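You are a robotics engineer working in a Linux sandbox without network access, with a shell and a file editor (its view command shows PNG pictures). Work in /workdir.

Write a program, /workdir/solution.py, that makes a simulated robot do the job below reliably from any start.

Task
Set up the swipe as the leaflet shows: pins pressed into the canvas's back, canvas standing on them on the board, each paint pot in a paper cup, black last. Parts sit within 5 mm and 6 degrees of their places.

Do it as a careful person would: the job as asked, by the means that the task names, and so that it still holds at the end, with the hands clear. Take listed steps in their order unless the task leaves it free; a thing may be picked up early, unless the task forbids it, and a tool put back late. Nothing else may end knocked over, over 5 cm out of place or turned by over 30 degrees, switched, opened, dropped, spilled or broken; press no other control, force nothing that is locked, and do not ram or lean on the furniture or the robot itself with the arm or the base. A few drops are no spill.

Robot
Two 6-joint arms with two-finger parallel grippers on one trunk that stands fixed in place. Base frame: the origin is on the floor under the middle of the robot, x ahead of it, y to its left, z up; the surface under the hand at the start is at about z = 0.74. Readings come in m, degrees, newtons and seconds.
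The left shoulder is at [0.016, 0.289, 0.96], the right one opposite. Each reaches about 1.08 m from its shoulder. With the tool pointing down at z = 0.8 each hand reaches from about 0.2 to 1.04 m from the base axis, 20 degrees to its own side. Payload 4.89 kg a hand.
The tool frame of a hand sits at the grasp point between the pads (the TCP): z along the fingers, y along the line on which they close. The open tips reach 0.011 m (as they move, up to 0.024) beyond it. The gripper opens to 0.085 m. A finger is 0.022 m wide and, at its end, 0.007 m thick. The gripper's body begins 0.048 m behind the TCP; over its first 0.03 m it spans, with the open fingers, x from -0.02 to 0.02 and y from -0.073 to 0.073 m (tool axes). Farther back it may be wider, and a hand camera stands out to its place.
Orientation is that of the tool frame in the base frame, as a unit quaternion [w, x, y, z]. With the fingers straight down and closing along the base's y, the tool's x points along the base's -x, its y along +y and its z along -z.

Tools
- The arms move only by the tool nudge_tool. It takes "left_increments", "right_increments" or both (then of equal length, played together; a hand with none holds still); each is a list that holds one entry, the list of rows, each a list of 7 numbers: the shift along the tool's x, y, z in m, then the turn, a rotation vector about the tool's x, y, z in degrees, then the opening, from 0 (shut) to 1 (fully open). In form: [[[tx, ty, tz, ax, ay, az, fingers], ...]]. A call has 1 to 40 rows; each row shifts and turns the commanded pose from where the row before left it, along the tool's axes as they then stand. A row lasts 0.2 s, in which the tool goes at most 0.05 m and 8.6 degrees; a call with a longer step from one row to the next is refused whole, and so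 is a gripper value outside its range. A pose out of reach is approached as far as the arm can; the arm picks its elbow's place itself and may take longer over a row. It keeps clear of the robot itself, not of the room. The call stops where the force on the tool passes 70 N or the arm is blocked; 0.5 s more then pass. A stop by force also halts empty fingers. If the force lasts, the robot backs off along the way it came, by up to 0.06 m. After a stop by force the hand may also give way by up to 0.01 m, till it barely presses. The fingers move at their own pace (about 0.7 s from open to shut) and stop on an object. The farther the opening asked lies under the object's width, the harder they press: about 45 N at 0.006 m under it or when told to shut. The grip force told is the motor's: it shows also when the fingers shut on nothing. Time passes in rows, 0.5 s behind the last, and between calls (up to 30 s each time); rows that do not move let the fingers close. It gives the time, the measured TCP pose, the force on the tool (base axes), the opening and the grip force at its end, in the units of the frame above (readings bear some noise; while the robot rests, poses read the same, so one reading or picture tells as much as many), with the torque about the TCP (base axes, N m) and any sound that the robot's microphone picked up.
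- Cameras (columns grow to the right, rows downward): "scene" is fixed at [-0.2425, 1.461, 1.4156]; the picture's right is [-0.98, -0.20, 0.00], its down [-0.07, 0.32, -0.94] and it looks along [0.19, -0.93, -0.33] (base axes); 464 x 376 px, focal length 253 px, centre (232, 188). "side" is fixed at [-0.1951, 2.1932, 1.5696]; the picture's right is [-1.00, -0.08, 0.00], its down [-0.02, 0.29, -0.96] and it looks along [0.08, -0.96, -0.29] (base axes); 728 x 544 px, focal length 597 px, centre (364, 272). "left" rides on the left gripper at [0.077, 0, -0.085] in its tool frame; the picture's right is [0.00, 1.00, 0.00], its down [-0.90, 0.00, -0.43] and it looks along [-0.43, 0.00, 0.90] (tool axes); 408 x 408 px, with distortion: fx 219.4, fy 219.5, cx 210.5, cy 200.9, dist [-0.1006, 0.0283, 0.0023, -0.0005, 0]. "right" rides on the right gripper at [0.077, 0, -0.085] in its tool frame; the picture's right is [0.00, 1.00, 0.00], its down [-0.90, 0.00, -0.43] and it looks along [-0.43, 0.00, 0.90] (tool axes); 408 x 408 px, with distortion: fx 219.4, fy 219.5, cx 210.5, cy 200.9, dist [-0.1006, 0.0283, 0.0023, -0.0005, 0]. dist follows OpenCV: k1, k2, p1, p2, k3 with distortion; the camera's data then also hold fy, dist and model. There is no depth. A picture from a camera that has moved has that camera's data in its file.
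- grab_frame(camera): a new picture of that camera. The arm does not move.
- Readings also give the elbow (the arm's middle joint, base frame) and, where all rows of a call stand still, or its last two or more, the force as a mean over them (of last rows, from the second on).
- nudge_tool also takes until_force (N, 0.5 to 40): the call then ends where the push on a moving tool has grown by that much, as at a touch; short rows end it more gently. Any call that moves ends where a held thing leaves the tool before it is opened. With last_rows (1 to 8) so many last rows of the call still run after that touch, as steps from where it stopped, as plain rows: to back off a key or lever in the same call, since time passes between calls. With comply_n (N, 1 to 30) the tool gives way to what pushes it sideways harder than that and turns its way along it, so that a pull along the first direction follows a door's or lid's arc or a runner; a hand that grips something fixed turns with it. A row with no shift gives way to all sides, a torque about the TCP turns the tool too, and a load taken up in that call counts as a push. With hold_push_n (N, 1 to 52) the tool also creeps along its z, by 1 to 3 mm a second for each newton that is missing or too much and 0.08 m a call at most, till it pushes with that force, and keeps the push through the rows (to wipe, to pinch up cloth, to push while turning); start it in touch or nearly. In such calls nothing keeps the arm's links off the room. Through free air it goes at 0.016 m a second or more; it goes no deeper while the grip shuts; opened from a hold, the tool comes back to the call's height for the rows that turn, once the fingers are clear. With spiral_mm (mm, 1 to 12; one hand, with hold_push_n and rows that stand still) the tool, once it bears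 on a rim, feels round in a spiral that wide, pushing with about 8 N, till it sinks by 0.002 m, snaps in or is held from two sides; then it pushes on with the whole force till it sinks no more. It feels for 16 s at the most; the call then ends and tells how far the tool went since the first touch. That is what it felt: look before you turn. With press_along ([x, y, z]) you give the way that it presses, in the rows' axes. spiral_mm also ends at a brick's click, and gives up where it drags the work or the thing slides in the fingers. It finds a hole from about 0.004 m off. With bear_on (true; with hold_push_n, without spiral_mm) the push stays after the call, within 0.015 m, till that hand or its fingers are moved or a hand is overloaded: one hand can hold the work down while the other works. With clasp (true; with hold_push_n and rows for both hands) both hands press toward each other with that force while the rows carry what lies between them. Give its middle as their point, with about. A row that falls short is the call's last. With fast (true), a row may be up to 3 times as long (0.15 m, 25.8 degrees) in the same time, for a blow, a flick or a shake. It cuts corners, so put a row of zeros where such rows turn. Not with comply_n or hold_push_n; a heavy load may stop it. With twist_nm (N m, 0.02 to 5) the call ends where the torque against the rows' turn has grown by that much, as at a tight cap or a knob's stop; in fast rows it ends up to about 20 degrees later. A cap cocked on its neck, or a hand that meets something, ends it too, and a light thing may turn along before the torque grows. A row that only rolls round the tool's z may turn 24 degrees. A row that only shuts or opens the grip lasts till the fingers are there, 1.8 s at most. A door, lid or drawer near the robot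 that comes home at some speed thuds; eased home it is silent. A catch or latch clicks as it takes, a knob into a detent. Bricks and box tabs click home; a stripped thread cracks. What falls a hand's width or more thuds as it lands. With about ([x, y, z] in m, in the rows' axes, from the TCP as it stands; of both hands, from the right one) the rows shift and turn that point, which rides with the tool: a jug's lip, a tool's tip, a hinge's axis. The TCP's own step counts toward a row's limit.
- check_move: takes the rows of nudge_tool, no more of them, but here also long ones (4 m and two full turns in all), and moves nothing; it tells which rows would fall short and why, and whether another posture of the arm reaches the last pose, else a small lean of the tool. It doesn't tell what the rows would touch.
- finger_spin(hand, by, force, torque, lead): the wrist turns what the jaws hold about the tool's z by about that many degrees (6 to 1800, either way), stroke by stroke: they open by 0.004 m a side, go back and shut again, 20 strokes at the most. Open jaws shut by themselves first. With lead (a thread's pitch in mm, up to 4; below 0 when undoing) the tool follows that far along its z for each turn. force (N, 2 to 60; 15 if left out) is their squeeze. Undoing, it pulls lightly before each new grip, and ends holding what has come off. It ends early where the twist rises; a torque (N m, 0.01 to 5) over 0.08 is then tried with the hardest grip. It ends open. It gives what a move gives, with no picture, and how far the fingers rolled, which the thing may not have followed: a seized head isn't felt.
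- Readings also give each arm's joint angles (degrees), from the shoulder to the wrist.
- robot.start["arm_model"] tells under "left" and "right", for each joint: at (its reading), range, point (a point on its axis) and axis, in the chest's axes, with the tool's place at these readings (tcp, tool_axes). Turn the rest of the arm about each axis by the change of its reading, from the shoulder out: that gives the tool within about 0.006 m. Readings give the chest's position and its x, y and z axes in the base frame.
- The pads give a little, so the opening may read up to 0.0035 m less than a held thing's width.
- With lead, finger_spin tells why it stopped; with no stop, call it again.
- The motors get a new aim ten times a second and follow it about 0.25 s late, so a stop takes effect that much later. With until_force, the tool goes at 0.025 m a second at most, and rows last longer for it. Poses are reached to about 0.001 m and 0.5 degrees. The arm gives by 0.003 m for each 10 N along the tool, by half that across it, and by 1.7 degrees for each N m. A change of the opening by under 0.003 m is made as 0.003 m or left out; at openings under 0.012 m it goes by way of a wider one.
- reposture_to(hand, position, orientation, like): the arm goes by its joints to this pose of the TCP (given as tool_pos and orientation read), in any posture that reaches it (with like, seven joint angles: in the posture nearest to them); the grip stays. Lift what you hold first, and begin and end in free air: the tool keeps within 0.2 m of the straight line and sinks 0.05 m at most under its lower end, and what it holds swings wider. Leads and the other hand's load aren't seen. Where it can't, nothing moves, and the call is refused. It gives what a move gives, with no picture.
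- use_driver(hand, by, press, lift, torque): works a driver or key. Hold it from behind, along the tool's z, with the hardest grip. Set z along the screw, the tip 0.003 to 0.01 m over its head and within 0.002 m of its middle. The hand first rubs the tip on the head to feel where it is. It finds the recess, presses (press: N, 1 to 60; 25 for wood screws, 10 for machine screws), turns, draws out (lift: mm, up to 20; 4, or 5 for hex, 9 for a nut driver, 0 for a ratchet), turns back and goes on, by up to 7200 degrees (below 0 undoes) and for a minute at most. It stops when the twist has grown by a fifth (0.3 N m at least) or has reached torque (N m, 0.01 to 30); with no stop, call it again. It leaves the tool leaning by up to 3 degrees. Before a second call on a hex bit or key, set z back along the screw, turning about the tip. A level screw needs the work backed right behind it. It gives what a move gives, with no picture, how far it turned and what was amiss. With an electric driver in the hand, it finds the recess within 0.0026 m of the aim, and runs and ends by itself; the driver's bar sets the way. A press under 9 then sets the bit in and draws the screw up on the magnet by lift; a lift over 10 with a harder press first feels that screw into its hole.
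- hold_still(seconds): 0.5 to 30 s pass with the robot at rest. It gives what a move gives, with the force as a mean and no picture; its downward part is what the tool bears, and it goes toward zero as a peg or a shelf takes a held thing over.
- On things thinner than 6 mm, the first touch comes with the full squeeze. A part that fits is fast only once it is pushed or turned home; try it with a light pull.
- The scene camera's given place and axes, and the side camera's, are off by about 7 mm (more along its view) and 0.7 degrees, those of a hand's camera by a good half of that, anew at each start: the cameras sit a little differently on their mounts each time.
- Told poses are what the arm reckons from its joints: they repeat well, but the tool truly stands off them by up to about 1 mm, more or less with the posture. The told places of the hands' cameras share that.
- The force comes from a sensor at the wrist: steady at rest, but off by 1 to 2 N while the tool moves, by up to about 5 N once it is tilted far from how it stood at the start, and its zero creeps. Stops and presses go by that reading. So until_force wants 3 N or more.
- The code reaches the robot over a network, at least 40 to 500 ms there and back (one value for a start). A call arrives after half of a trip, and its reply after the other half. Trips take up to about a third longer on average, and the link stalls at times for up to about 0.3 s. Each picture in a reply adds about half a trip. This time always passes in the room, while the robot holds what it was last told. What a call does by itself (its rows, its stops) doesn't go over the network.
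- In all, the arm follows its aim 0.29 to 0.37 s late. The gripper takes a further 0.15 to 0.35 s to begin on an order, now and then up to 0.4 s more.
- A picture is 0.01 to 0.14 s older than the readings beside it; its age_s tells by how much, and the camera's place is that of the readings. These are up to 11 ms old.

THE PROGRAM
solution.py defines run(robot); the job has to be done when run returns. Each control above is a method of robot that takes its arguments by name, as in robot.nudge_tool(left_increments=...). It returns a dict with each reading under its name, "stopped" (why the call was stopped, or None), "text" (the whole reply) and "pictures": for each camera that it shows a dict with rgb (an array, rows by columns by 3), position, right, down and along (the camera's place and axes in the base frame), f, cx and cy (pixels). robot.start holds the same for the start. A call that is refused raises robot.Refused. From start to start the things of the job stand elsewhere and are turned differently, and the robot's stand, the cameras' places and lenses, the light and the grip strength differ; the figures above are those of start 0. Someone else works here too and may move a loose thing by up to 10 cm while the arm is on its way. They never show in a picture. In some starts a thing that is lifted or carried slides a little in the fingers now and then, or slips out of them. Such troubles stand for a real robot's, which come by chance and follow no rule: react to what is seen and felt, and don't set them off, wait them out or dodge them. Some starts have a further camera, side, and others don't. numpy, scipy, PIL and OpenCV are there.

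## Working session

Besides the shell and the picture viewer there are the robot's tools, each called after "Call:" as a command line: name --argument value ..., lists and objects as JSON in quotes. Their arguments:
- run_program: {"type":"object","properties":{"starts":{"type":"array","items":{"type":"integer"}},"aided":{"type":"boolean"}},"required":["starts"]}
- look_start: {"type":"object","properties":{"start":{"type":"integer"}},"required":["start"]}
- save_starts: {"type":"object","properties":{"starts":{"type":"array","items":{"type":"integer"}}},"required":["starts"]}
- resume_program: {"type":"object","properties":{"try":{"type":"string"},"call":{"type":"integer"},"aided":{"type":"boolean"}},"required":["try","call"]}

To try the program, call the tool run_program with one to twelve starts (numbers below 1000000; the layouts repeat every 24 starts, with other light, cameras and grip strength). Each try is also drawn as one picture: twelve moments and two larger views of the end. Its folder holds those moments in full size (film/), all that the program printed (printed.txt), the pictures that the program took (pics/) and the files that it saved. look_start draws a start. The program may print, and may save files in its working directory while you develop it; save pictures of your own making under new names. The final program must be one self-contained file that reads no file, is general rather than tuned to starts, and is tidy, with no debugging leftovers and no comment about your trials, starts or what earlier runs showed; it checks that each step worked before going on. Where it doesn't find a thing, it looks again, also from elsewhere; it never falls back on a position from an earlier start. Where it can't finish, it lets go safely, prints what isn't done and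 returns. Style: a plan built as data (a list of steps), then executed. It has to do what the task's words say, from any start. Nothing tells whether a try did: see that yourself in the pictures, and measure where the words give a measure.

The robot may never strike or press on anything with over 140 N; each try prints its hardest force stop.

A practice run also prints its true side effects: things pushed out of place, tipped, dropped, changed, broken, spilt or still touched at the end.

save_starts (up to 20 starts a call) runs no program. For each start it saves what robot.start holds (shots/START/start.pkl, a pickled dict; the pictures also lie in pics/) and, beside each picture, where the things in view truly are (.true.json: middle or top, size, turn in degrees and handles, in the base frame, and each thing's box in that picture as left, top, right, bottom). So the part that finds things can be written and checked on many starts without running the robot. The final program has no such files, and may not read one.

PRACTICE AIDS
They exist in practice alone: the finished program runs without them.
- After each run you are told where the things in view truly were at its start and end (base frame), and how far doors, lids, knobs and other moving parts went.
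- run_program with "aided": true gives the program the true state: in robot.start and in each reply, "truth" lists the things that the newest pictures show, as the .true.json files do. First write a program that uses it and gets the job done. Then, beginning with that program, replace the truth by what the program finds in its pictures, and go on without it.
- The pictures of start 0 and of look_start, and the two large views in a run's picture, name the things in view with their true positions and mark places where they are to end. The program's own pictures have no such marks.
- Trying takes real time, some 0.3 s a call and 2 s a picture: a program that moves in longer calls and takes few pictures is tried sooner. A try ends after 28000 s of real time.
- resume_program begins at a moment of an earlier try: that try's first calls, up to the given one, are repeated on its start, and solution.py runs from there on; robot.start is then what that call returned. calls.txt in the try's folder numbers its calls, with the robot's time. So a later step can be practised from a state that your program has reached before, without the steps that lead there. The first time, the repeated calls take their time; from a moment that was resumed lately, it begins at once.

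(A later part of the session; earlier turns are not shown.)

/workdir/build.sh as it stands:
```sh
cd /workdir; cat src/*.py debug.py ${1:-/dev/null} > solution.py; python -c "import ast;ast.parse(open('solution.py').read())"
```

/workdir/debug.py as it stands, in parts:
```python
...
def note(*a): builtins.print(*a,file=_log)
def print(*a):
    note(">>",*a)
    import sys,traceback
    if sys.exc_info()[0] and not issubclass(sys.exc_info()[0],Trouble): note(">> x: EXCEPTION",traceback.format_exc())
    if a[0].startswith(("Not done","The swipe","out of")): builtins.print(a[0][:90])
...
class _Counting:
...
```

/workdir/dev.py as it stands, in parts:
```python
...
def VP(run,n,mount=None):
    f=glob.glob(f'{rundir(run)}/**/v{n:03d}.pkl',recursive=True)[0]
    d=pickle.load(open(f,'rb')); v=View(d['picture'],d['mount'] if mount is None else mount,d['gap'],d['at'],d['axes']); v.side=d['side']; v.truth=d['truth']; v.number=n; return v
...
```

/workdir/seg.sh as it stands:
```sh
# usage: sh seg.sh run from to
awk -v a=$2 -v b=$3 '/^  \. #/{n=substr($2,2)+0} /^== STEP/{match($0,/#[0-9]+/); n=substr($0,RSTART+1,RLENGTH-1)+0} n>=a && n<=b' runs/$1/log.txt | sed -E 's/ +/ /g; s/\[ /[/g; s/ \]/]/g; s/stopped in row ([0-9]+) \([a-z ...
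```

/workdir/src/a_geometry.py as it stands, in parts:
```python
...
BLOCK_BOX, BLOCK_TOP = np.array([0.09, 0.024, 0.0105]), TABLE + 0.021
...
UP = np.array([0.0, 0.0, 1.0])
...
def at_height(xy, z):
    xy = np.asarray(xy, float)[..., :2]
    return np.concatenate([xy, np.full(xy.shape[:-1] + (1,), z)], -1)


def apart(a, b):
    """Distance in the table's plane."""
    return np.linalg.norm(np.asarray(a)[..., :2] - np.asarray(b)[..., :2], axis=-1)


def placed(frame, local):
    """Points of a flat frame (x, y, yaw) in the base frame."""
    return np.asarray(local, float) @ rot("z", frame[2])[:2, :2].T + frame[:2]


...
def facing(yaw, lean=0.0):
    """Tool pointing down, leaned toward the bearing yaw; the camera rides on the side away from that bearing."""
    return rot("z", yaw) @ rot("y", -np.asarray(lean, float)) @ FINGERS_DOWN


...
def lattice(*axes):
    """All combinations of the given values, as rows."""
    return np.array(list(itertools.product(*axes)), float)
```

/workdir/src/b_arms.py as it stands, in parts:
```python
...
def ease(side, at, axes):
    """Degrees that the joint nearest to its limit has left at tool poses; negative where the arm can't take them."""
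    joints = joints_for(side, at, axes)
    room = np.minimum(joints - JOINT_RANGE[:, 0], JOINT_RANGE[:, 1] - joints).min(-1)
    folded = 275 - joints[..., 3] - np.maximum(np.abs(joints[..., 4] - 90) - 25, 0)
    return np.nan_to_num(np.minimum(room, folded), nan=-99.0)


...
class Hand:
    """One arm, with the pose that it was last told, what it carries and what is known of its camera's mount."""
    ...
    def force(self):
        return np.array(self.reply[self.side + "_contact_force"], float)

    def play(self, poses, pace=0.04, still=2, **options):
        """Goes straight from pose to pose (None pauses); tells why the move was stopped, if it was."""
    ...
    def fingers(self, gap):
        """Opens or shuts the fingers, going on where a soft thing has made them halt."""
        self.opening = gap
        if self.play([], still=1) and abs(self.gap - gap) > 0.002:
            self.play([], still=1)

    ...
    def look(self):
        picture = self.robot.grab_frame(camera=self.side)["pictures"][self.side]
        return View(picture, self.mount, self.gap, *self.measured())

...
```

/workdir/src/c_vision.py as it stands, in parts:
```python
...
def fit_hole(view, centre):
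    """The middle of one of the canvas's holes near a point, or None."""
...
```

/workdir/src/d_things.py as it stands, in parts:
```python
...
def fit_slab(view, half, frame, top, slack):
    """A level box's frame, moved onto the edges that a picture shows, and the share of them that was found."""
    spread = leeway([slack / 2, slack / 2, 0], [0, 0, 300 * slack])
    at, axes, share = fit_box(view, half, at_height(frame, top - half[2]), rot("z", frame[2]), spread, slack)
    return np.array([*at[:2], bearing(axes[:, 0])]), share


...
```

View /workdir/pics/a.png

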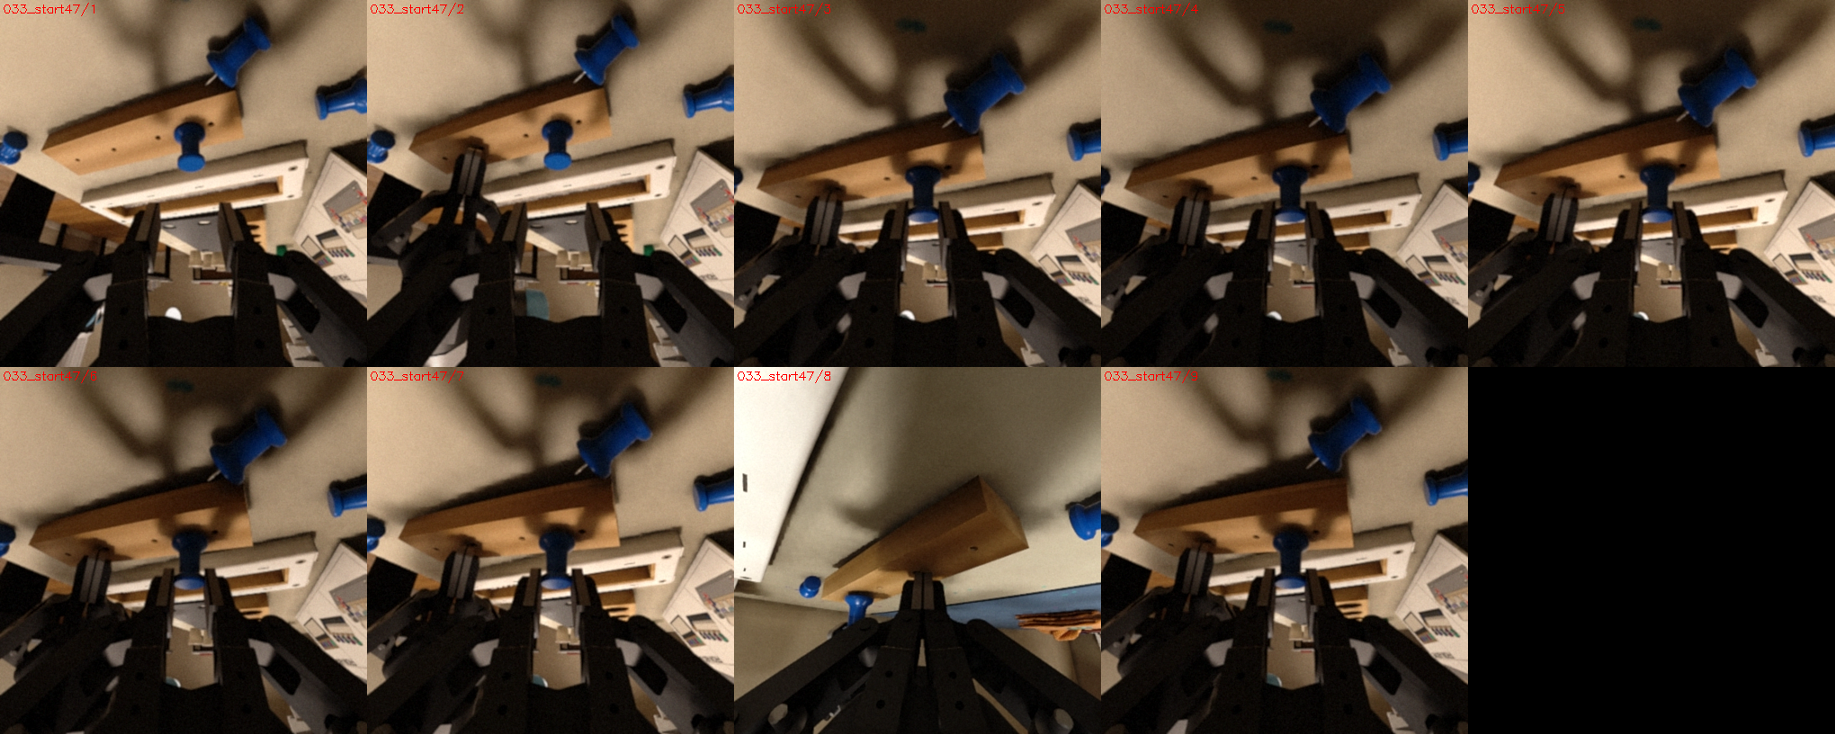

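```bash
cd /workdir && cat > exp.py <<'E'

def run(robot):
    robot=_Counting(robot)
    h=Hand(robot,'left'); r=Hand(robot,'right'); h.opening=0.0; r.opening=0
    def tr(v): note([ (t['name'][-5:],t['centre'],t['yaw'],t['tilt']) for t in v.truth if ('pin' in t['name']) and apart(t['centre'],[0.83,0.35])<0.06])
    z0=h.at[2]; f0=h.force[2]; h.fingers(0.0)
    for k in range(10):
        at=h.at+UP*(0.00035*(18+h.force[2]-f0))
        if h.play([(at,h.axes)],0.001,still=25): break
        note(h.reply['right_contact_force'],h.reply['right_tool_pos'],h.reply['left_wrist_torque']); tr(h.look())
        if h.at[2]>z0+0.03: break
E
sh build.sh exp.py
```

```text
(no output)
```

Call:
resume_program --try "033_start47" --call 38 --aided true

```text
start 47: the program ran to its end; ended at 181 s after 21 calls; force stops 0; side effects: pour block is still touched; pour pin is still touched; picture: runs/037_start47/film.png
truly, at the start (base frame, m): narrow canvas middle [0.794, 0.219, 0.751], turned 3.0 degrees; small paper cup middle [0.649, -0.271, 0.768], turned -96.0 degrees; green paint pot middle [0.952, -0.289, 0.778], turned -80.0 degrees; small paper cup middle [0.673, -0.365, 0.768], turned 17.0 degrees; magenta paint pot middle [0.957, -0.455, 0.778], turned -92.0 degrees; small paper cup middle [0.709, -0.475, 0.768], turned 8.0 degrees; teal paint pot middle [0.865, -0.267, 0.778], turned 4.0 degrees; small paper cup middle [0.73, -0.28, 0.768], turned -89.0 degrees; violet paint pot middle [0.819, -0.498, 0.778], turned -6.0 degrees; small paper cup middle [0.766, -0.375, 0.768], turned 15.0 degrees; black paint pot middle [0.864, -0.402, 0.778], turned -6.0 degrees; blue push pin middle [0.846, 0.347, 0.77], turned -107.0 degrees; blue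 push pin middle [0.662, 0.381, 0.752], turned 89.0 degrees; blue push pin middle [0.968, 0.334, 0.752], turned 116.0 degrees; pin block middle [0.797, 0.35, 0.75], turned -90.0 degrees; pouring board middle [0.796, -0.04, 0.757], turned -90.0 degrees
truly, at the end (base frame, m): narrow canvas middle [0.794, 0.219, 0.751], turned 3.0 degrees; small paper cup middle [0.649, -0.271, 0.768], turned -96.0 degrees; green paint pot middle [0.952, -0.289, 0.778], turned -80.0 degrees; small paper cup middle [0.673, -0.365, 0.768], turned 17.0 degrees; magenta paint pot middle [0.957, -0.455, 0.778], turned -92.0 degrees; small paper cup middle [0.709, -0.475, 0.768], turned 8.0 degrees; teal paint pot middle [0.865, -0.267, 0.778], turned 4.0 degrees; small paper cup middle [0.73, -0.28, 0.768], turned -89.0 degrees; violet paint pot middle [0.819, -0.498, 0.778], turned -6.0 degrees; small paper cup middle [0.766, -0.375, 0.768], turned 15.0 degrees; black paint pot middle [0.864, -0.402, 0.778], turned -6.0 degrees; blue push pin middle [0.846, 0.348, 0.785], turned -109.0 degrees; blue push pin middle [0.662, 0.381, 0.752], turned 89.0 degrees; blue push pin middle [0.968, 0.334, 0.752], turned 116.0 degrees; blue push pin middle [0.889, 0.391, 0.752], turned 114.0 degrees; pin block middle [0.798, 0.351, 0.75], turned -90.0 degrees
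```

```bash
cd /workdir && cat runs/037_start47/log.txt | cut -c1-200
```

```text
  . #1 111.7 l [0.8485 0.3531 0.8058] e[0. 0. 0.] F[0.2 2.8 1. ] g0.0204 23.7 
  . #2 119.1 l [0.8487 0.3532 0.8066] e[ 0.2  0.1 -5.5] F[  1.5   4.8 -11.4] g0.0204 23.3 
[-9.4, -10.5, 40.1] [0.7635, 0.3461, 0.7863] [-0.13, -0.03, 0.05]
  look v001 left
[('h pin', [0.846, 0.347, 0.771], -109.0, 0), ('block', [0.798, 0.351, 0.75], -90.0, 0)]
  . #4 126.0 l [0.8486 0.3534 0.8078] e[ 0.1  0.3 -6.2] F[  1.9   5.  -14.4] g0.0204 23.1 
[-9.0, -10.1, 40.3] [0.7637, 0.3463, 0.7863] [-0.12, -0.06, 0.07]
  look v002 left
[('h pin', [0.846, 0.347, 0.772], -109.0, 0), ('block', [0.798, 0.351, 0.75], -90.0, 0)]
  . #6 132.7 l [0.8488 0.3536 0.8087] e[ 0.3  0.5 -6.2] F[  1.7   4.6 -14.4] g0.0204 23.7 
[-9.1, -10.6, 40.0] [0.7637, 0.3463, 0.7863] [-0.08, -0.07, 0.06]
  look v003 left
[('h pin', [0.846, 0.347, 0.773], -109.0, 0), ('block', [0.798, 0.351, 0.75], -90.0, 0)]
  . #8 139.3 l [0.8484 0.3534 0.8097] e[-0.1  0.3 -6. ] F[  2.    4.6 -13.7] g0.0204 23.3 
[-8.9, -10.3, 39.6] [0.7637, 0.3464, 0.7863] [-0.08, -0.03, 0.04]
  look v004 left
[('h pin', [0.846, 0.347, 0.774], -109.0, 0), ('block', [0.798, 0.351, 0.75], -90.0, 0)]
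  . #10 146.3 l [0.8482 0.3536 0.8108] e[-0.3  0.5 -6.1] F[  2.    4.6 -14.6] g0.0204 23.5 
[-8.8, -10.0, 39.8] [0.7638, 0.3466, 0.7863] [-0.11, -0.03, 0.05]
  look v005 left
[('h pin', [0.846, 0.347, 0.775], -109.0, 0), ('block', [0.798, 0.351, 0.75], -90.0, 0)]
  . #12 152.9 l [0.848  0.3534 0.8118] e[-0.5  0.3 -5.9] F[  1.8   4.6 -14. ] g0.0204 23.0 
[-8.7, -9.8, 39.6] [0.7638, 0.3466, 0.7863] [-0.1, -0.04, 0.07]
  look v006 left
[('h pin', [0.846, 0.347, 0.776], -109.0, 0), ('block', [0.798, 0.351, 0.75], -90.0, 0)]
  . #14 159.8 l [0.8481 0.3535 0.8128] e[-0.4  0.4 -5.9] F[  2.    4.5 -13.9] g0.0204 23.6 
[-8.6, -9.5, 39.8] [0.7638, 0.3467, 0.7863] [-0.06, -0.02, 0.03]
  look v007 left
[('h pin', [0.846, 0.347, 0.777], -109.0, 1), ('block', [0.798, 0.351, 0.75], -90.0, 0)]
  . #16 166.8 l [0.8479 0.3532 0.8138] e[-0.6  0.1 -5.9] F[  1.3   4.8 -14.8] g0.0204 23.4 
[-8.1, -9.5, 40.3] [0.7639, 0.3468, 0.7863] [-0.05, -0.05, 0.06]
  look v008 left
[('h pin', [0.846, 0.347, 0.778], -109.0, 1), ('block', [0.798, 0.351, 0.75], -90.0, 0)]
  . #18 173.6 l [0.8479 0.3526 0.8151] e[-0.6 -0.5 -5.4] F[  0.5   5.  -14.6] g0.0204 23.2 
[-8.2, -9.4, 39.7] [0.7639, 0.3468, 0.7863] [-0.03, 0.03, 0.06]
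  look v009 left
[('h pin', [0.846, 0.347, 0.78], -109.0, 2), ('block', [0.798, 0.351, 0.75], -90.0, 0)]
  . #20 180.3 l [0.8485 0.3535 0.8208] e[ 0.   0.4 -0.5] F[-0.6  2.1  0.5] g0.0204 23.6 
[-6.6, -7.9, 38.9] [0.7641, 0.347, 0.7863] [-0.23, -0.05, 0.1]
  look v010 left
[('h pin', [0.846, 0.348, 0.785], -109.0, 1), ('block', [0.798, 0.351, 0.75], -90.0, 0)]
```

```bash
cd /workdir && cat > tmp1.py <<'E'
from dev import *
fr=np.array([0.7978,0.3496,0.0988])
for run,ns in (('028_start47',[1,2,3,4]),('029_start47',[1,2]),('030_start47',[1,2]),('031_start47',[1,8]),('033_start47',[1,3,7,9]),('037_start47',[1,10]),('027_start47',[13,14])):
    for n in ns:
        v=VP(run,n,mount=VP('027_start47',12).mount)
        f,s=fit_slab(v,BLOCK_BOX,fr,BLOCK_TOP,0.003)
        b=[t for t in v.truth if 'block' in t['name']]
        print(run,n,np.round(f-fr,4),round(s,2),b and (b[0]['centre'],b[0]['yaw'],b[0]['tilt']))
E
python tmp1.py; sh seg.sh 027_start47 170 240 170 | head -120
```

```text
028_start47 1 [-0.0002 -0.0002 -0.6173] 0.67 ([0.796, 0.353, 0.75], -93.0, 0)
028_start47 2 [0.0005 0.0004 0.3786] 0.72 ([0.794, 0.356, 0.752], -96.0, 1)
028_start47 3 [-0.0001  0.0012 -0.1302] 0.72 ([0.795, 0.355, 0.755], -94.0, 3)
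028_start47 4 [-0.0005  0.0004 -0.2303] 0.52 ([0.796, 0.355, 0.762], -94.0, 7)
029_start47 1 [ 0.0008 -0.      0.3671] 0.65 ([0.803, 0.356, 0.769], -97.0, 12)
029_start47 2 [ 0.0002  0.     -0.1547] 0.61 ([0.795, 0.358, 0.751], -99.0, 1)
030_start47 1 [-0.0005  0.0012  0.0026] 0.72 ([0.799, 0.356, 0.762], -97.0, 8)
030_start47 2 [-0.0001 -0.0002 -0.4059] 0.66 ([0.795, 0.352, 0.751], -92.0, 0)
031_start47 1 [-0.0006  0.0005 -0.4934] 0.71 ([0.796, 0.35, 0.751], -91.0, 0)
031_start47 8 [-0.0008  0.0006  0.2156] 0.63 ([0.797, 0.374, 0.77], -101.0, 18)
033_start47 1 [-0.0001  0.0006 -0.3597] 0.85 ([0.797, 0.35, 0.75], -90.0, 0)
033_start47 3 [ 0.      0.0008 -0.1076] 0.75 ([0.797, 0.35, 0.75], -90.0, 0)
033_start47 7 [ 0.0004  0.0006 -0.9439] 0.78 ([0.799, 0.352, 0.758], -90.0, 5)
033_start47 9 [ 0.0005  0.0002 -0.539 ] 0.53 ([0.8, 0.351, 0.761], -91.0, 7)
037_start47 1 [ 0.0002  0.0009 -0.2641] 0.8 ([0.798, 0.351, 0.75], -90.0, 0)
037_start47 10 [ 0.0005  0.0017 -0.1612] 0.87 ([0.798, 0.351, 0.75], -90.0, 0)
027_start47 13 [ 0.0004  0.0009 -0.2796] 0.71 ([0.797, 0.35, 0.75], -90.0, 0)
027_start47 14 [ 0.  0. -0.] 0.0 ([0.883, 0.187, 0.775], -84.0, 2)
 . #170 449.9 l [0.6436 0.3516 0.8881] e[-0.5 0. 0.5] F[-0.5 1.3 0.7] g0.0303 0.0 
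 . #171 455.3 l [0.8014 0.2008 0.9704] e[-0.3 0.6 0.3] F[0.4 1. 0.5] g0.0853 0.1 
 look v057 left
 holes [0.796 0.2206 3.3606] ['empty', 'empty', 'pin', 'pin'] [(array([0.9871, 0.5194]), 0.78)]
== STEP pin 3 pressed into the canvas #172 real 1035 cpu 26
 . #173 460.3 l [0.6427 0.3507 0.9906] e[-0.4 0.2 0.1] F[0.1 -0.4 0.3] g0.0853 0.1 
 look v058 left
 . #175 465.7 l [0.9823 0.5076 0.8863] e[-0.7 1. 0.1] F[0.1 -0.1 0.6] g0.0853 0.1 
 look v059 left
 slab warm [0.9595 0.5742 -0.3486] 0.28 0.66
 plan pin [0.9863 0.5195 0.7502] [-0.6897 -0.7189 0.0872] 0.83
 None (4.8, 'left', (0,), 15, array([0.8266, 0.3943, 0.7502]), array([-0.2378, -0.9674, 0.0872]))
 . #177 471.3 l [0.9817 0.5165 0.8077] e[-0.6 1.2 0.3] F[-0.7 -0.3 0.8] g0.0384 0.0 
 look v060 left
 hover pin [0.3119 0.4462 0.] 0.8804093230655323 0.85 0.85
 . #179 473.5 l [0.9828 0.5157 0.8073] e[-0.3 1. 0.2] F[-0.3 -0.1 0.7] g0.0384 0.0 
 . #180 476.4 l [0.9825 0.5156 0.7671] e[-0.6 0.9 -0.1] F[1. 0. 1.] g0.0384 0.0 
 . #181 478.7 l [0.9825 0.5156 0.7673] e[-0.6 0.9 0.1] F[1.2 -0.3 1.1] g0.0201 23.4 
 . #182 483.2 l [0.825 0.3884 0.7926] e[-0.4 0.1 0.3] F[-0.8 0.2 0.] g0.0201 23.8 
 look v061 left
 tight [0.2464 0.1428 0.0969] 0.95 0.91 0.0201 23.8
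 TRUTH pin prior-true [-0.1 0.1 -0.3] tilt 95 95 seen-true [0.3 0.4 0.3] 93
 . #184 485.4 l [0.8259 0.3894 0.7878] e[-0.3 0.5 0.5] F[-0.2 0.3 0.2] g0.0201 23.1 
 . #185 488.2 l [0.8266 0.3886 0.7673] e[0.4 -0.3 8.2] F[0.4 -0.4 2.6] g0.0201 23.5 @10 the force on the to
 . #186 489.8 l [0.8266 0.3886 0.7673] e[0. 0. 0.] F[1. -0.3 0.9] g0.0309 0.1 
 . #187 492.1 l [0.8261 0.3883 0.8071] e[-0.5 -0.3 -0.2] F[0.5 -0.4 -0.5] g0.0309 0.0 
 . #188 497.3 l [0.8496 0.3798 0.8838] e[-1.1 0.7 -0.1] F[0.3 1.2 0.] g0.0853 0.0 
 look v062 left
 plan pin [0.8436 0.3907 0.7502] [-0.0895 -0.9922 0.0872] 0.84
 None (9.8, 'left', (70, 80, 90, 100, 110), 0, array([0.7442, 0.4507, 0.7502]), array([-0.7063, -0.7025, 0.0872]))
 . #190 502.3 l [0.8407 0.3693 0.8054] e[-1. 0.5 -0.2] F[0.9 0.2 1.1] g0.0551 0.0 
 look v063 left
 hover pin [0.3726 -0.4107 0.] 0.25974570673387243 0.86 0.79
 . #192 504.6 l [0.8421 0.3687 0.8056] e[-0.8 0.7 -0.1] F[0.6 1.1 0.8] g0.0551 0.0 
 . #193 507.8 l [0.8422 0.3688 0.7662] e[-0.7 0.8 0.5] F[0.5 0.9 0.3] g0.0551 0.1 
 . #194 509.4 l [0.8422 0.3687 0.7665] e[-0.7 0.7 0.8] F[0.7 0.3 1.2] g0.0439 30.3 
 . #195 514.0 l [0.7275 0.4354 0.7925] e[-1.5 0.1 1.] F[0.4 -0.2 0.9] g0.0439 30.4 
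 look v064 left
 tight [0.3141 -0.9581 0.0654] 0.89 0.88 0.0439 30.4
 TRUTH pin prior-true [-0.2 1.2 -0.1] tilt 95 95 seen-true [0.1 0.3 -0.1] 95
 . #197 516.2 l [0.7303 0.4358 0.7862] e[-1.1 0.4 0.7] F[0.1 0. 0.7] g0.0439 29.7 
 . #198 518.9 l [0.7304 0.4359 0.7664] e[-1. 0.5 8.6] F[0.3 0.5 1.5] g0.0439 30.0 @9 the force on the too
 . #199 520.3 l [0.7304 0.4359 0.7665] e[0. 0. 0.1] F[0.4 0.5 0.4] g0.0551 0.0 
 . #200 522.6 l [0.7298 0.4357 0.8063] e[-0.6 -0.2 -0.1] F[0.4 0.4 0.6] g0.0551 0.1 
 . #201 527.2 l [0.7608 0.4395 0.8841] e[0.2 -0.9 0.2] F[0.6 0.4 0.8] g0.0853 0.1 
 look v065 left
 plan pin [0.7432 0.4516 0.7502] [-0.6847 -0.7236 0.0872] 0.79
 ('left', 0.038, 3.3, 50) None
 . #203 532.5 l [0.7479 0.4564 0.8057] e[-0.3 -0.5 0.4] F[0. 1.7 -0.6] g0.0381 0.0 
 look v066 left
 hover pin [0.4081 0.1365 0.] 0.15085900561300122 0.85 0.75
 . #205 536.5 l [0.7478 0.4563 0.7651] e[-0.4 -0.6 0.2] F[-0.1 1.9 0.] g0.0381 0.1 
 . #206 538.9 l [0.7478 0.4563 0.7651] e[-0.4 -0.6 0.2] F[0.2 2.3 -0.5] g0.0197 23.2 
 . #207 545.8 l [0.6436 0.1697 0.8227] e[-0.8 -0.3 -0.2] F[-1. 0.9 1.] g0.0197 23.7 
 look v067 left
 tight [-0.1162 0.1718 -0.054] 0.87 0.88 0.0197 23.7
 TRUTH pin prior-true [0.6 0.3 -0.3] tilt 0 0 seen-true [0. 0.6 0.1] 2
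 hole [0.6602 0.1756 0.762] [0.6592 0.1743 0.793]
 . #209 547.9 l [0.6447 0.17 0.8135] e[-0.4 -0.7 -0.5] F[-0.2 -0.2 2.1] g0.0197 23.6 
 . #210 549.5 l [0.6441 0.171 0.8134] e[-0.7 -0.1 -0.9] F[-0.1 -0.3 1.7] g0.0197 23.8 
 . #211 551.1 l [0.6445 0.1699 0.8147] e[-0.5 -0.6 -0.] F[-1. -0.2 1.3] g0.0197 23.4 
 . #212 557.1 l [0.645 0.1704 0.7907] e[-0. -0.1 -24.] F[-0.2 -0.4 3.1] g0.0197 23.0 @3 it sank and bears ag the left tool went since the first touch: [0.0008, 0.0005, -0
 pressed True [0.6506 -0.0161 -20.1065] 557.1 @3 it sank and bears again, or is held from two sides
 . #213 558.7 l [0.645 0.1705 0.7907] e[0. 0.1 0.] F[-1.2 -0.3 1.8] g0.0303 0.1 
 . #214 560.9 l [0.6452 0.1705 0.8301] e[0.2 0.1 -0.6] F[-1. -0.5 0.9] g0.0303 0.0 
 . #215 566.9 l [0.8014 0.1997 0.9696] e[0.7 0.8 -0.5] F[0.1 -0.2 0.4] g0.0853 0.1 
 look v068 left
 holes [0.796 0.2205 3.359] ['pin', 'empty', 'pin', 'pin'] [(array([0.9564, 0.1692]), 0.51)]
== STEP pin 4 pressed into the canvas #216 real 1268 cpu 29
 . #217 572.6 l [0.9675 0.1746 0.8757] e[0.1 0.3 -1.] F[1. 0.4 0.6] g0.0853 0.0 
 look v069 left
 . #219 575.5 l [0.9693 0.1821 0.8758] e[0.7 0.5 -0.3] F[0.2 0.2 1.4] g0.0853 0.0 
 look v070 left
>> pin 4 pressed into the canvas: the pin is no longer where it was
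 . #221 580.7 l [0.8026 0.2006 0.9693] e[1.1 0.6 -0.8] F[0.6 0.2 -0.1] g0.0853 0.1 
 look v071 left
 holes [0.7961 0.2204 3.3684] ['pin', 'empty', 'pin', 'pin'] [(array([1.2227, 0.1469]), 0.67)]
== STEP pin 4 pressed into the canvas #222 real 1291 cpu 31
>> pin 4 pressed into the canvas: the left camera can't be brought to [1.22 0.15 0.74]
 . #223 584.0 l [0.8026 0.2006 0.9693] e[1. 0.7 -0.8] F[1.2 -0.2 -0.2] g0.0853 0.0 
 look v072 left
 holes [0.796 0.2204 3.3772] ['pin', 'empty', 'pin', 'pin'] [(array([1.2227, 0.1469]), 0.67)]
== STEP pin 4 pressed into the canvas #224 real 1296 cpu 32
>> pin 4 pressed into the canvas: the left camera can't be brought to [1.22 0.15 0.74]
 . #225 587.3 l [0.8026 0.2006 0.9693] e[1.1 0.7 -0.8] F[1.2 0. 0.1] g0.0853 0.1 
 look v073 left
 holes [0.796 0.2204 3.4001] ['pin', 'empty', 'pin', 'pin'] [(array([1.2227, 0.1469]), 0.67)]
== STEP pin 4 pressed into the canvas #226 real 1301 cpu 32
>> pin 4 pressed into the canvas: the left camera can't be brought to [1.22 0.15 0.74]
 . #227 590.5 l [0.8026 0.2006 0.9693] e[1.1 0.7 -0.8] F[0.5 0.2 0.1] g0.0853 0.0 
 look v074 left
 holes [0.796 0.2204 3.4004] ['pin', 'empty', 'pin', 'pin'] [(array([1.2227, 0.1469]), 0.67)]
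== STEP pin 4 pressed into the canvas #228 real 1307 cpu 33
>> pin 4 pressed into the canvas: the left camera can't be brought to [1.22 0.15 0.74]
 . #229 593.7 l [0.8026 0.2006 0.9693] e[1.1 0.7 -0.8] F[0.8 0.2 -0.3] g0.0853 0.1 
 look v075 left
 holes [0.7961 0.2204 3.3829] ['pin', 'empty', 'pin', 'pin'] [(array([1.2227, 0.1469]), 0.67)]
== STEP pin 4 pressed into the canvas #230 real 1313 cpu 34
>> pin 4 pressed into the canvas: the left camera can't be brought to [1.22 0.15 0.74]
 . #231 597.0 l [0.8026 0.2006 0.9693] e[1. 0.7 -0.8] F[0.9 0. 0.1] g0.0853 0.0 
 look v076 left
 holes [0.796 0.2204 3.4002] ['pin', 'empty', 'pin', 'pin'] [(array([1.2227, 0.1469]), 0.67)]
== STEP pin 4 pressed into the canvas #232 real 1319 cpu 35
>> pin 4 pressed into the canvas: the left camera can't be brought to [1.22 0.15 0.74]
 . #233 600.3 l [0.8026 0.2006 0.9693] e[1.1 0.7 -0.8] F[0.5 0. 0.1] g0.0853 0.1 
 look v077 left
 holes [0.7961 0.2204 3.3878] ['pin', 'empty', 'pin', 'pin'] [(array([1.2227, 0.1469]), 0.67)]
== STEP pin 4 pressed into the canvas #234 real 1326 cpu 36
>> pin 4 pressed into the canvas: the left camera can't be brought to [1.22 0.15 0.74]
 . #235 603.6 l [0.8026 0.2006 0.9693] e[1. 0.7 -0.8] F[0.6 0.1 0.4] g0.0853 0.1 
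 look v078 left
 holes [0.796 0.2204 3.4002] ['pin', 'empty', 'pin', 'pin'] [(array([1.2227, 0.1469]), 0.67)]
 . #237 609.5 l [0.501 0.5504 1.0494] e[1. 0.4 -0.6] F[0.5 0.2 0.8] g0.0853 0.1 
>> Not done: pin 4 pressed into the canvas; pins pushed home
```

```bash
cd /workdir && cat > tmp1.py <<'E'
from dev import *
fr=np.array([0.7978,0.3496,0.0988]); H=lattice([-0.0675,-0.0225,0.0225,0.0675],[0])
def test(v,fr):
    out=[]
    for h in at_height(placed(fr,H),BLOCK_TOP):
        f=fit_hole(v,h); out.append(None if f is None else round(1000*apart(f,h),1))
    b=[t for t in v.truth if 'block' in t['name']]
    return out,b and (b[0]['centre'],b[0]['yaw'],b[0]['tilt'])
for run,ns in (('028_start47',[1,2,3,4]),('029_start47',[1,2]),('030_start47',[1,2]),('031_start47',[1,8]),('033_start47',[1,3,7,9]),('037_start47',[1,10]),('027_start47',[12,13,14])):
    for n in ns:
        print(run,n,*test(VP(run,n,mount=VP('027_start47',12).mount),fr))
os.system("grep -n -A12 'plan pin  .0.9255' runs/027_start43/log.txt | cut -c1-150")
for n in range(15,20): print(n,*test(VP('027_start43',n),np.array([0.8629,0.4064,-17.51])))
for r in np.arange(1.0,1.2,0.02):
    p=np.array([0.06+r,0.42,0.75]); ax=facing(*lattice(np.arange(-40,41,10),np.arange(0,56,5)).T)
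    print(round(r,2),ease('left',p-ax[:,:,2]*0.015,ax).max().round(1),end='; ')
E
python tmp1.py
```

```text
56:   plan pin  [0.9255 0.3864 0.7917] [-0. -0. -1.] 0.9
57-      ('left', 0.038, 2.6, 35) None
58-  . #39 118.9 l [0.9183 0.3872 0.8456] e[ 0.2 -0.5 -0.1] F[-0.3  0.4  0.9] g0.0378 0.1 
59-  look v017 left
60-   hover pin [-0.0343 -0.2109  0.    ] 4.3385327723882085e-30 0.91 0.81
61-  . #41 122.8 l [0.9182 0.3872 0.8048] e[ 0.1 -0.5 -0.9] F[-0.8  0.5  1. ] g0.0378 0.0 
62-  . #42 125.4 l [0.9182 0.3872 0.8048] e[ 0.1 -0.5 -0.9] F[-0.8  0.3  0.9] g0.0199 24.7 
63-  . #43 128.9 l [0.9917 0.2208 0.8303] e[ 0.5  0.6 -0.8] F[-0.8  0.5  1.2] g0.0199 25.4 
64-  look v018 left
65-   tight [ 0.134  -0.1018 -0.0487] 0.81 0.8 0.0199 25.4
66-   TRUTH pin prior-true [-0.1 -0.2 -0.2] tilt 0 0 seen-true [-0.2 -0.4 -0. ] 1
67-   hole [0.999  0.2202 0.762 ] [0.9984 0.2192 0.793 ]
68-  . #45 131.5 l [0.9907 0.2205 0.8228] e[-0.1 -0.4 -0.1] F[-0.3  0.7  1.1] g0.0199 24.9 
028_start47 1 [None, np.float64(5.8), np.float64(3.9), None] ([0.796, 0.353, 0.75], -93.0, 0)
028_start47 2 [None, None, np.float64(6.2), None] ([0.794, 0.356, 0.752], -96.0, 1)
028_start47 3 [None, None, np.float64(6.7), None] ([0.795, 0.355, 0.755], -94.0, 3)
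028_start47 4 [None, None, None, np.float64(2.0)] ([0.796, 0.355, 0.762], -94.0, 7)
029_start47 1 [None, None, None, None] ([0.803, 0.356, 0.769], -97.0, 12)
029_start47 2 [None, None, np.float64(6.9), None] ([0.795, 0.358, 0.751], -99.0, 1)
030_start47 1 [None, None, None, np.float64(3.7)] ([0.799, 0.356, 0.762], -97.0, 8)
030_start47 2 [None, np.float64(5.5), np.float64(4.5), None] ([0.795, 0.352, 0.751], -92.0, 0)
031_start47 1 [None, np.float64(2.4), np.float64(2.0), None] ([0.796, 0.35, 0.751], -91.0, 0)
031_start47 8 [None, None, None, None] ([0.797, 0.374, 0.77], -101.0, 18)
033_start47 1 [np.float64(0.8), np.float64(0.8), np.float64(0.5), None] ([0.797, 0.35, 0.75], -90.0, 0)
033_start47 3 [np.float64(1.4), np.float64(0.4), np.float64(0.6), None] ([0.797, 0.35, 0.75], -90.0, 0)
033_start47 7 [np.float64(3.4), None, None, None] ([0.799, 0.352, 0.758], -90.0, 5)
033_start47 9 [np.float64(5.1), np.float64(5.8), None, None] ([0.8, 0.351, 0.761], -91.0, 7)
037_start47 1 [np.float64(1.8), np.float64(0.7), np.float64(0.9), np.float64(0.3)] ([0.798, 0.351, 0.75], -90.0, 0)
037_start47 10 [np.float64(1.7), np.float64(1.2), np.float64(1.6), np.float64(1.1)] ([0.798, 0.351, 0.75], -90.0, 0)
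027_start47 12 [np.float64(1.5), np.float64(1.5), np.float64(1.2), np.float64(2.4)] ([0.797, 0.35, 0.75], -90.0, 0)
027_start47 13 [None, np.float64(2.3), np.float64(2.3), None] ([0.797, 0.35, 0.75], -90.0, 0)
027_start47 14 [None, None, None, None] ([0.883, 0.187, 0.775], -84.0, 2)
15 [None, None, np.float64(1.5), None] ([0.861, 0.406, 0.75], -107.0, 0)
16 [None, np.float64(2.1), np.float64(2.1), None] ([0.861, 0.406, 0.75], -107.0, 0)
17 [None, None, np.float64(2.6), None] ([0.861, 0.406, 0.75], -107.0, 0)
18 [None, None, None, None] ([0.861, 0.406, 0.75], -107.0, 0)
19 [None, None, np.float64(1.1), np.float64(1.5)] ([0.861, 0.406, 0.75], -107.0, 0)
1.0 31.4; 1.02 27.8; 1.04 23.3; 1.06 17.2; 1.08 -0.4; 1.1 -99.0; 1.12 -99.0; 1.14 -99.0; 1.16 -99.0; 1.18 -99.0; 
```

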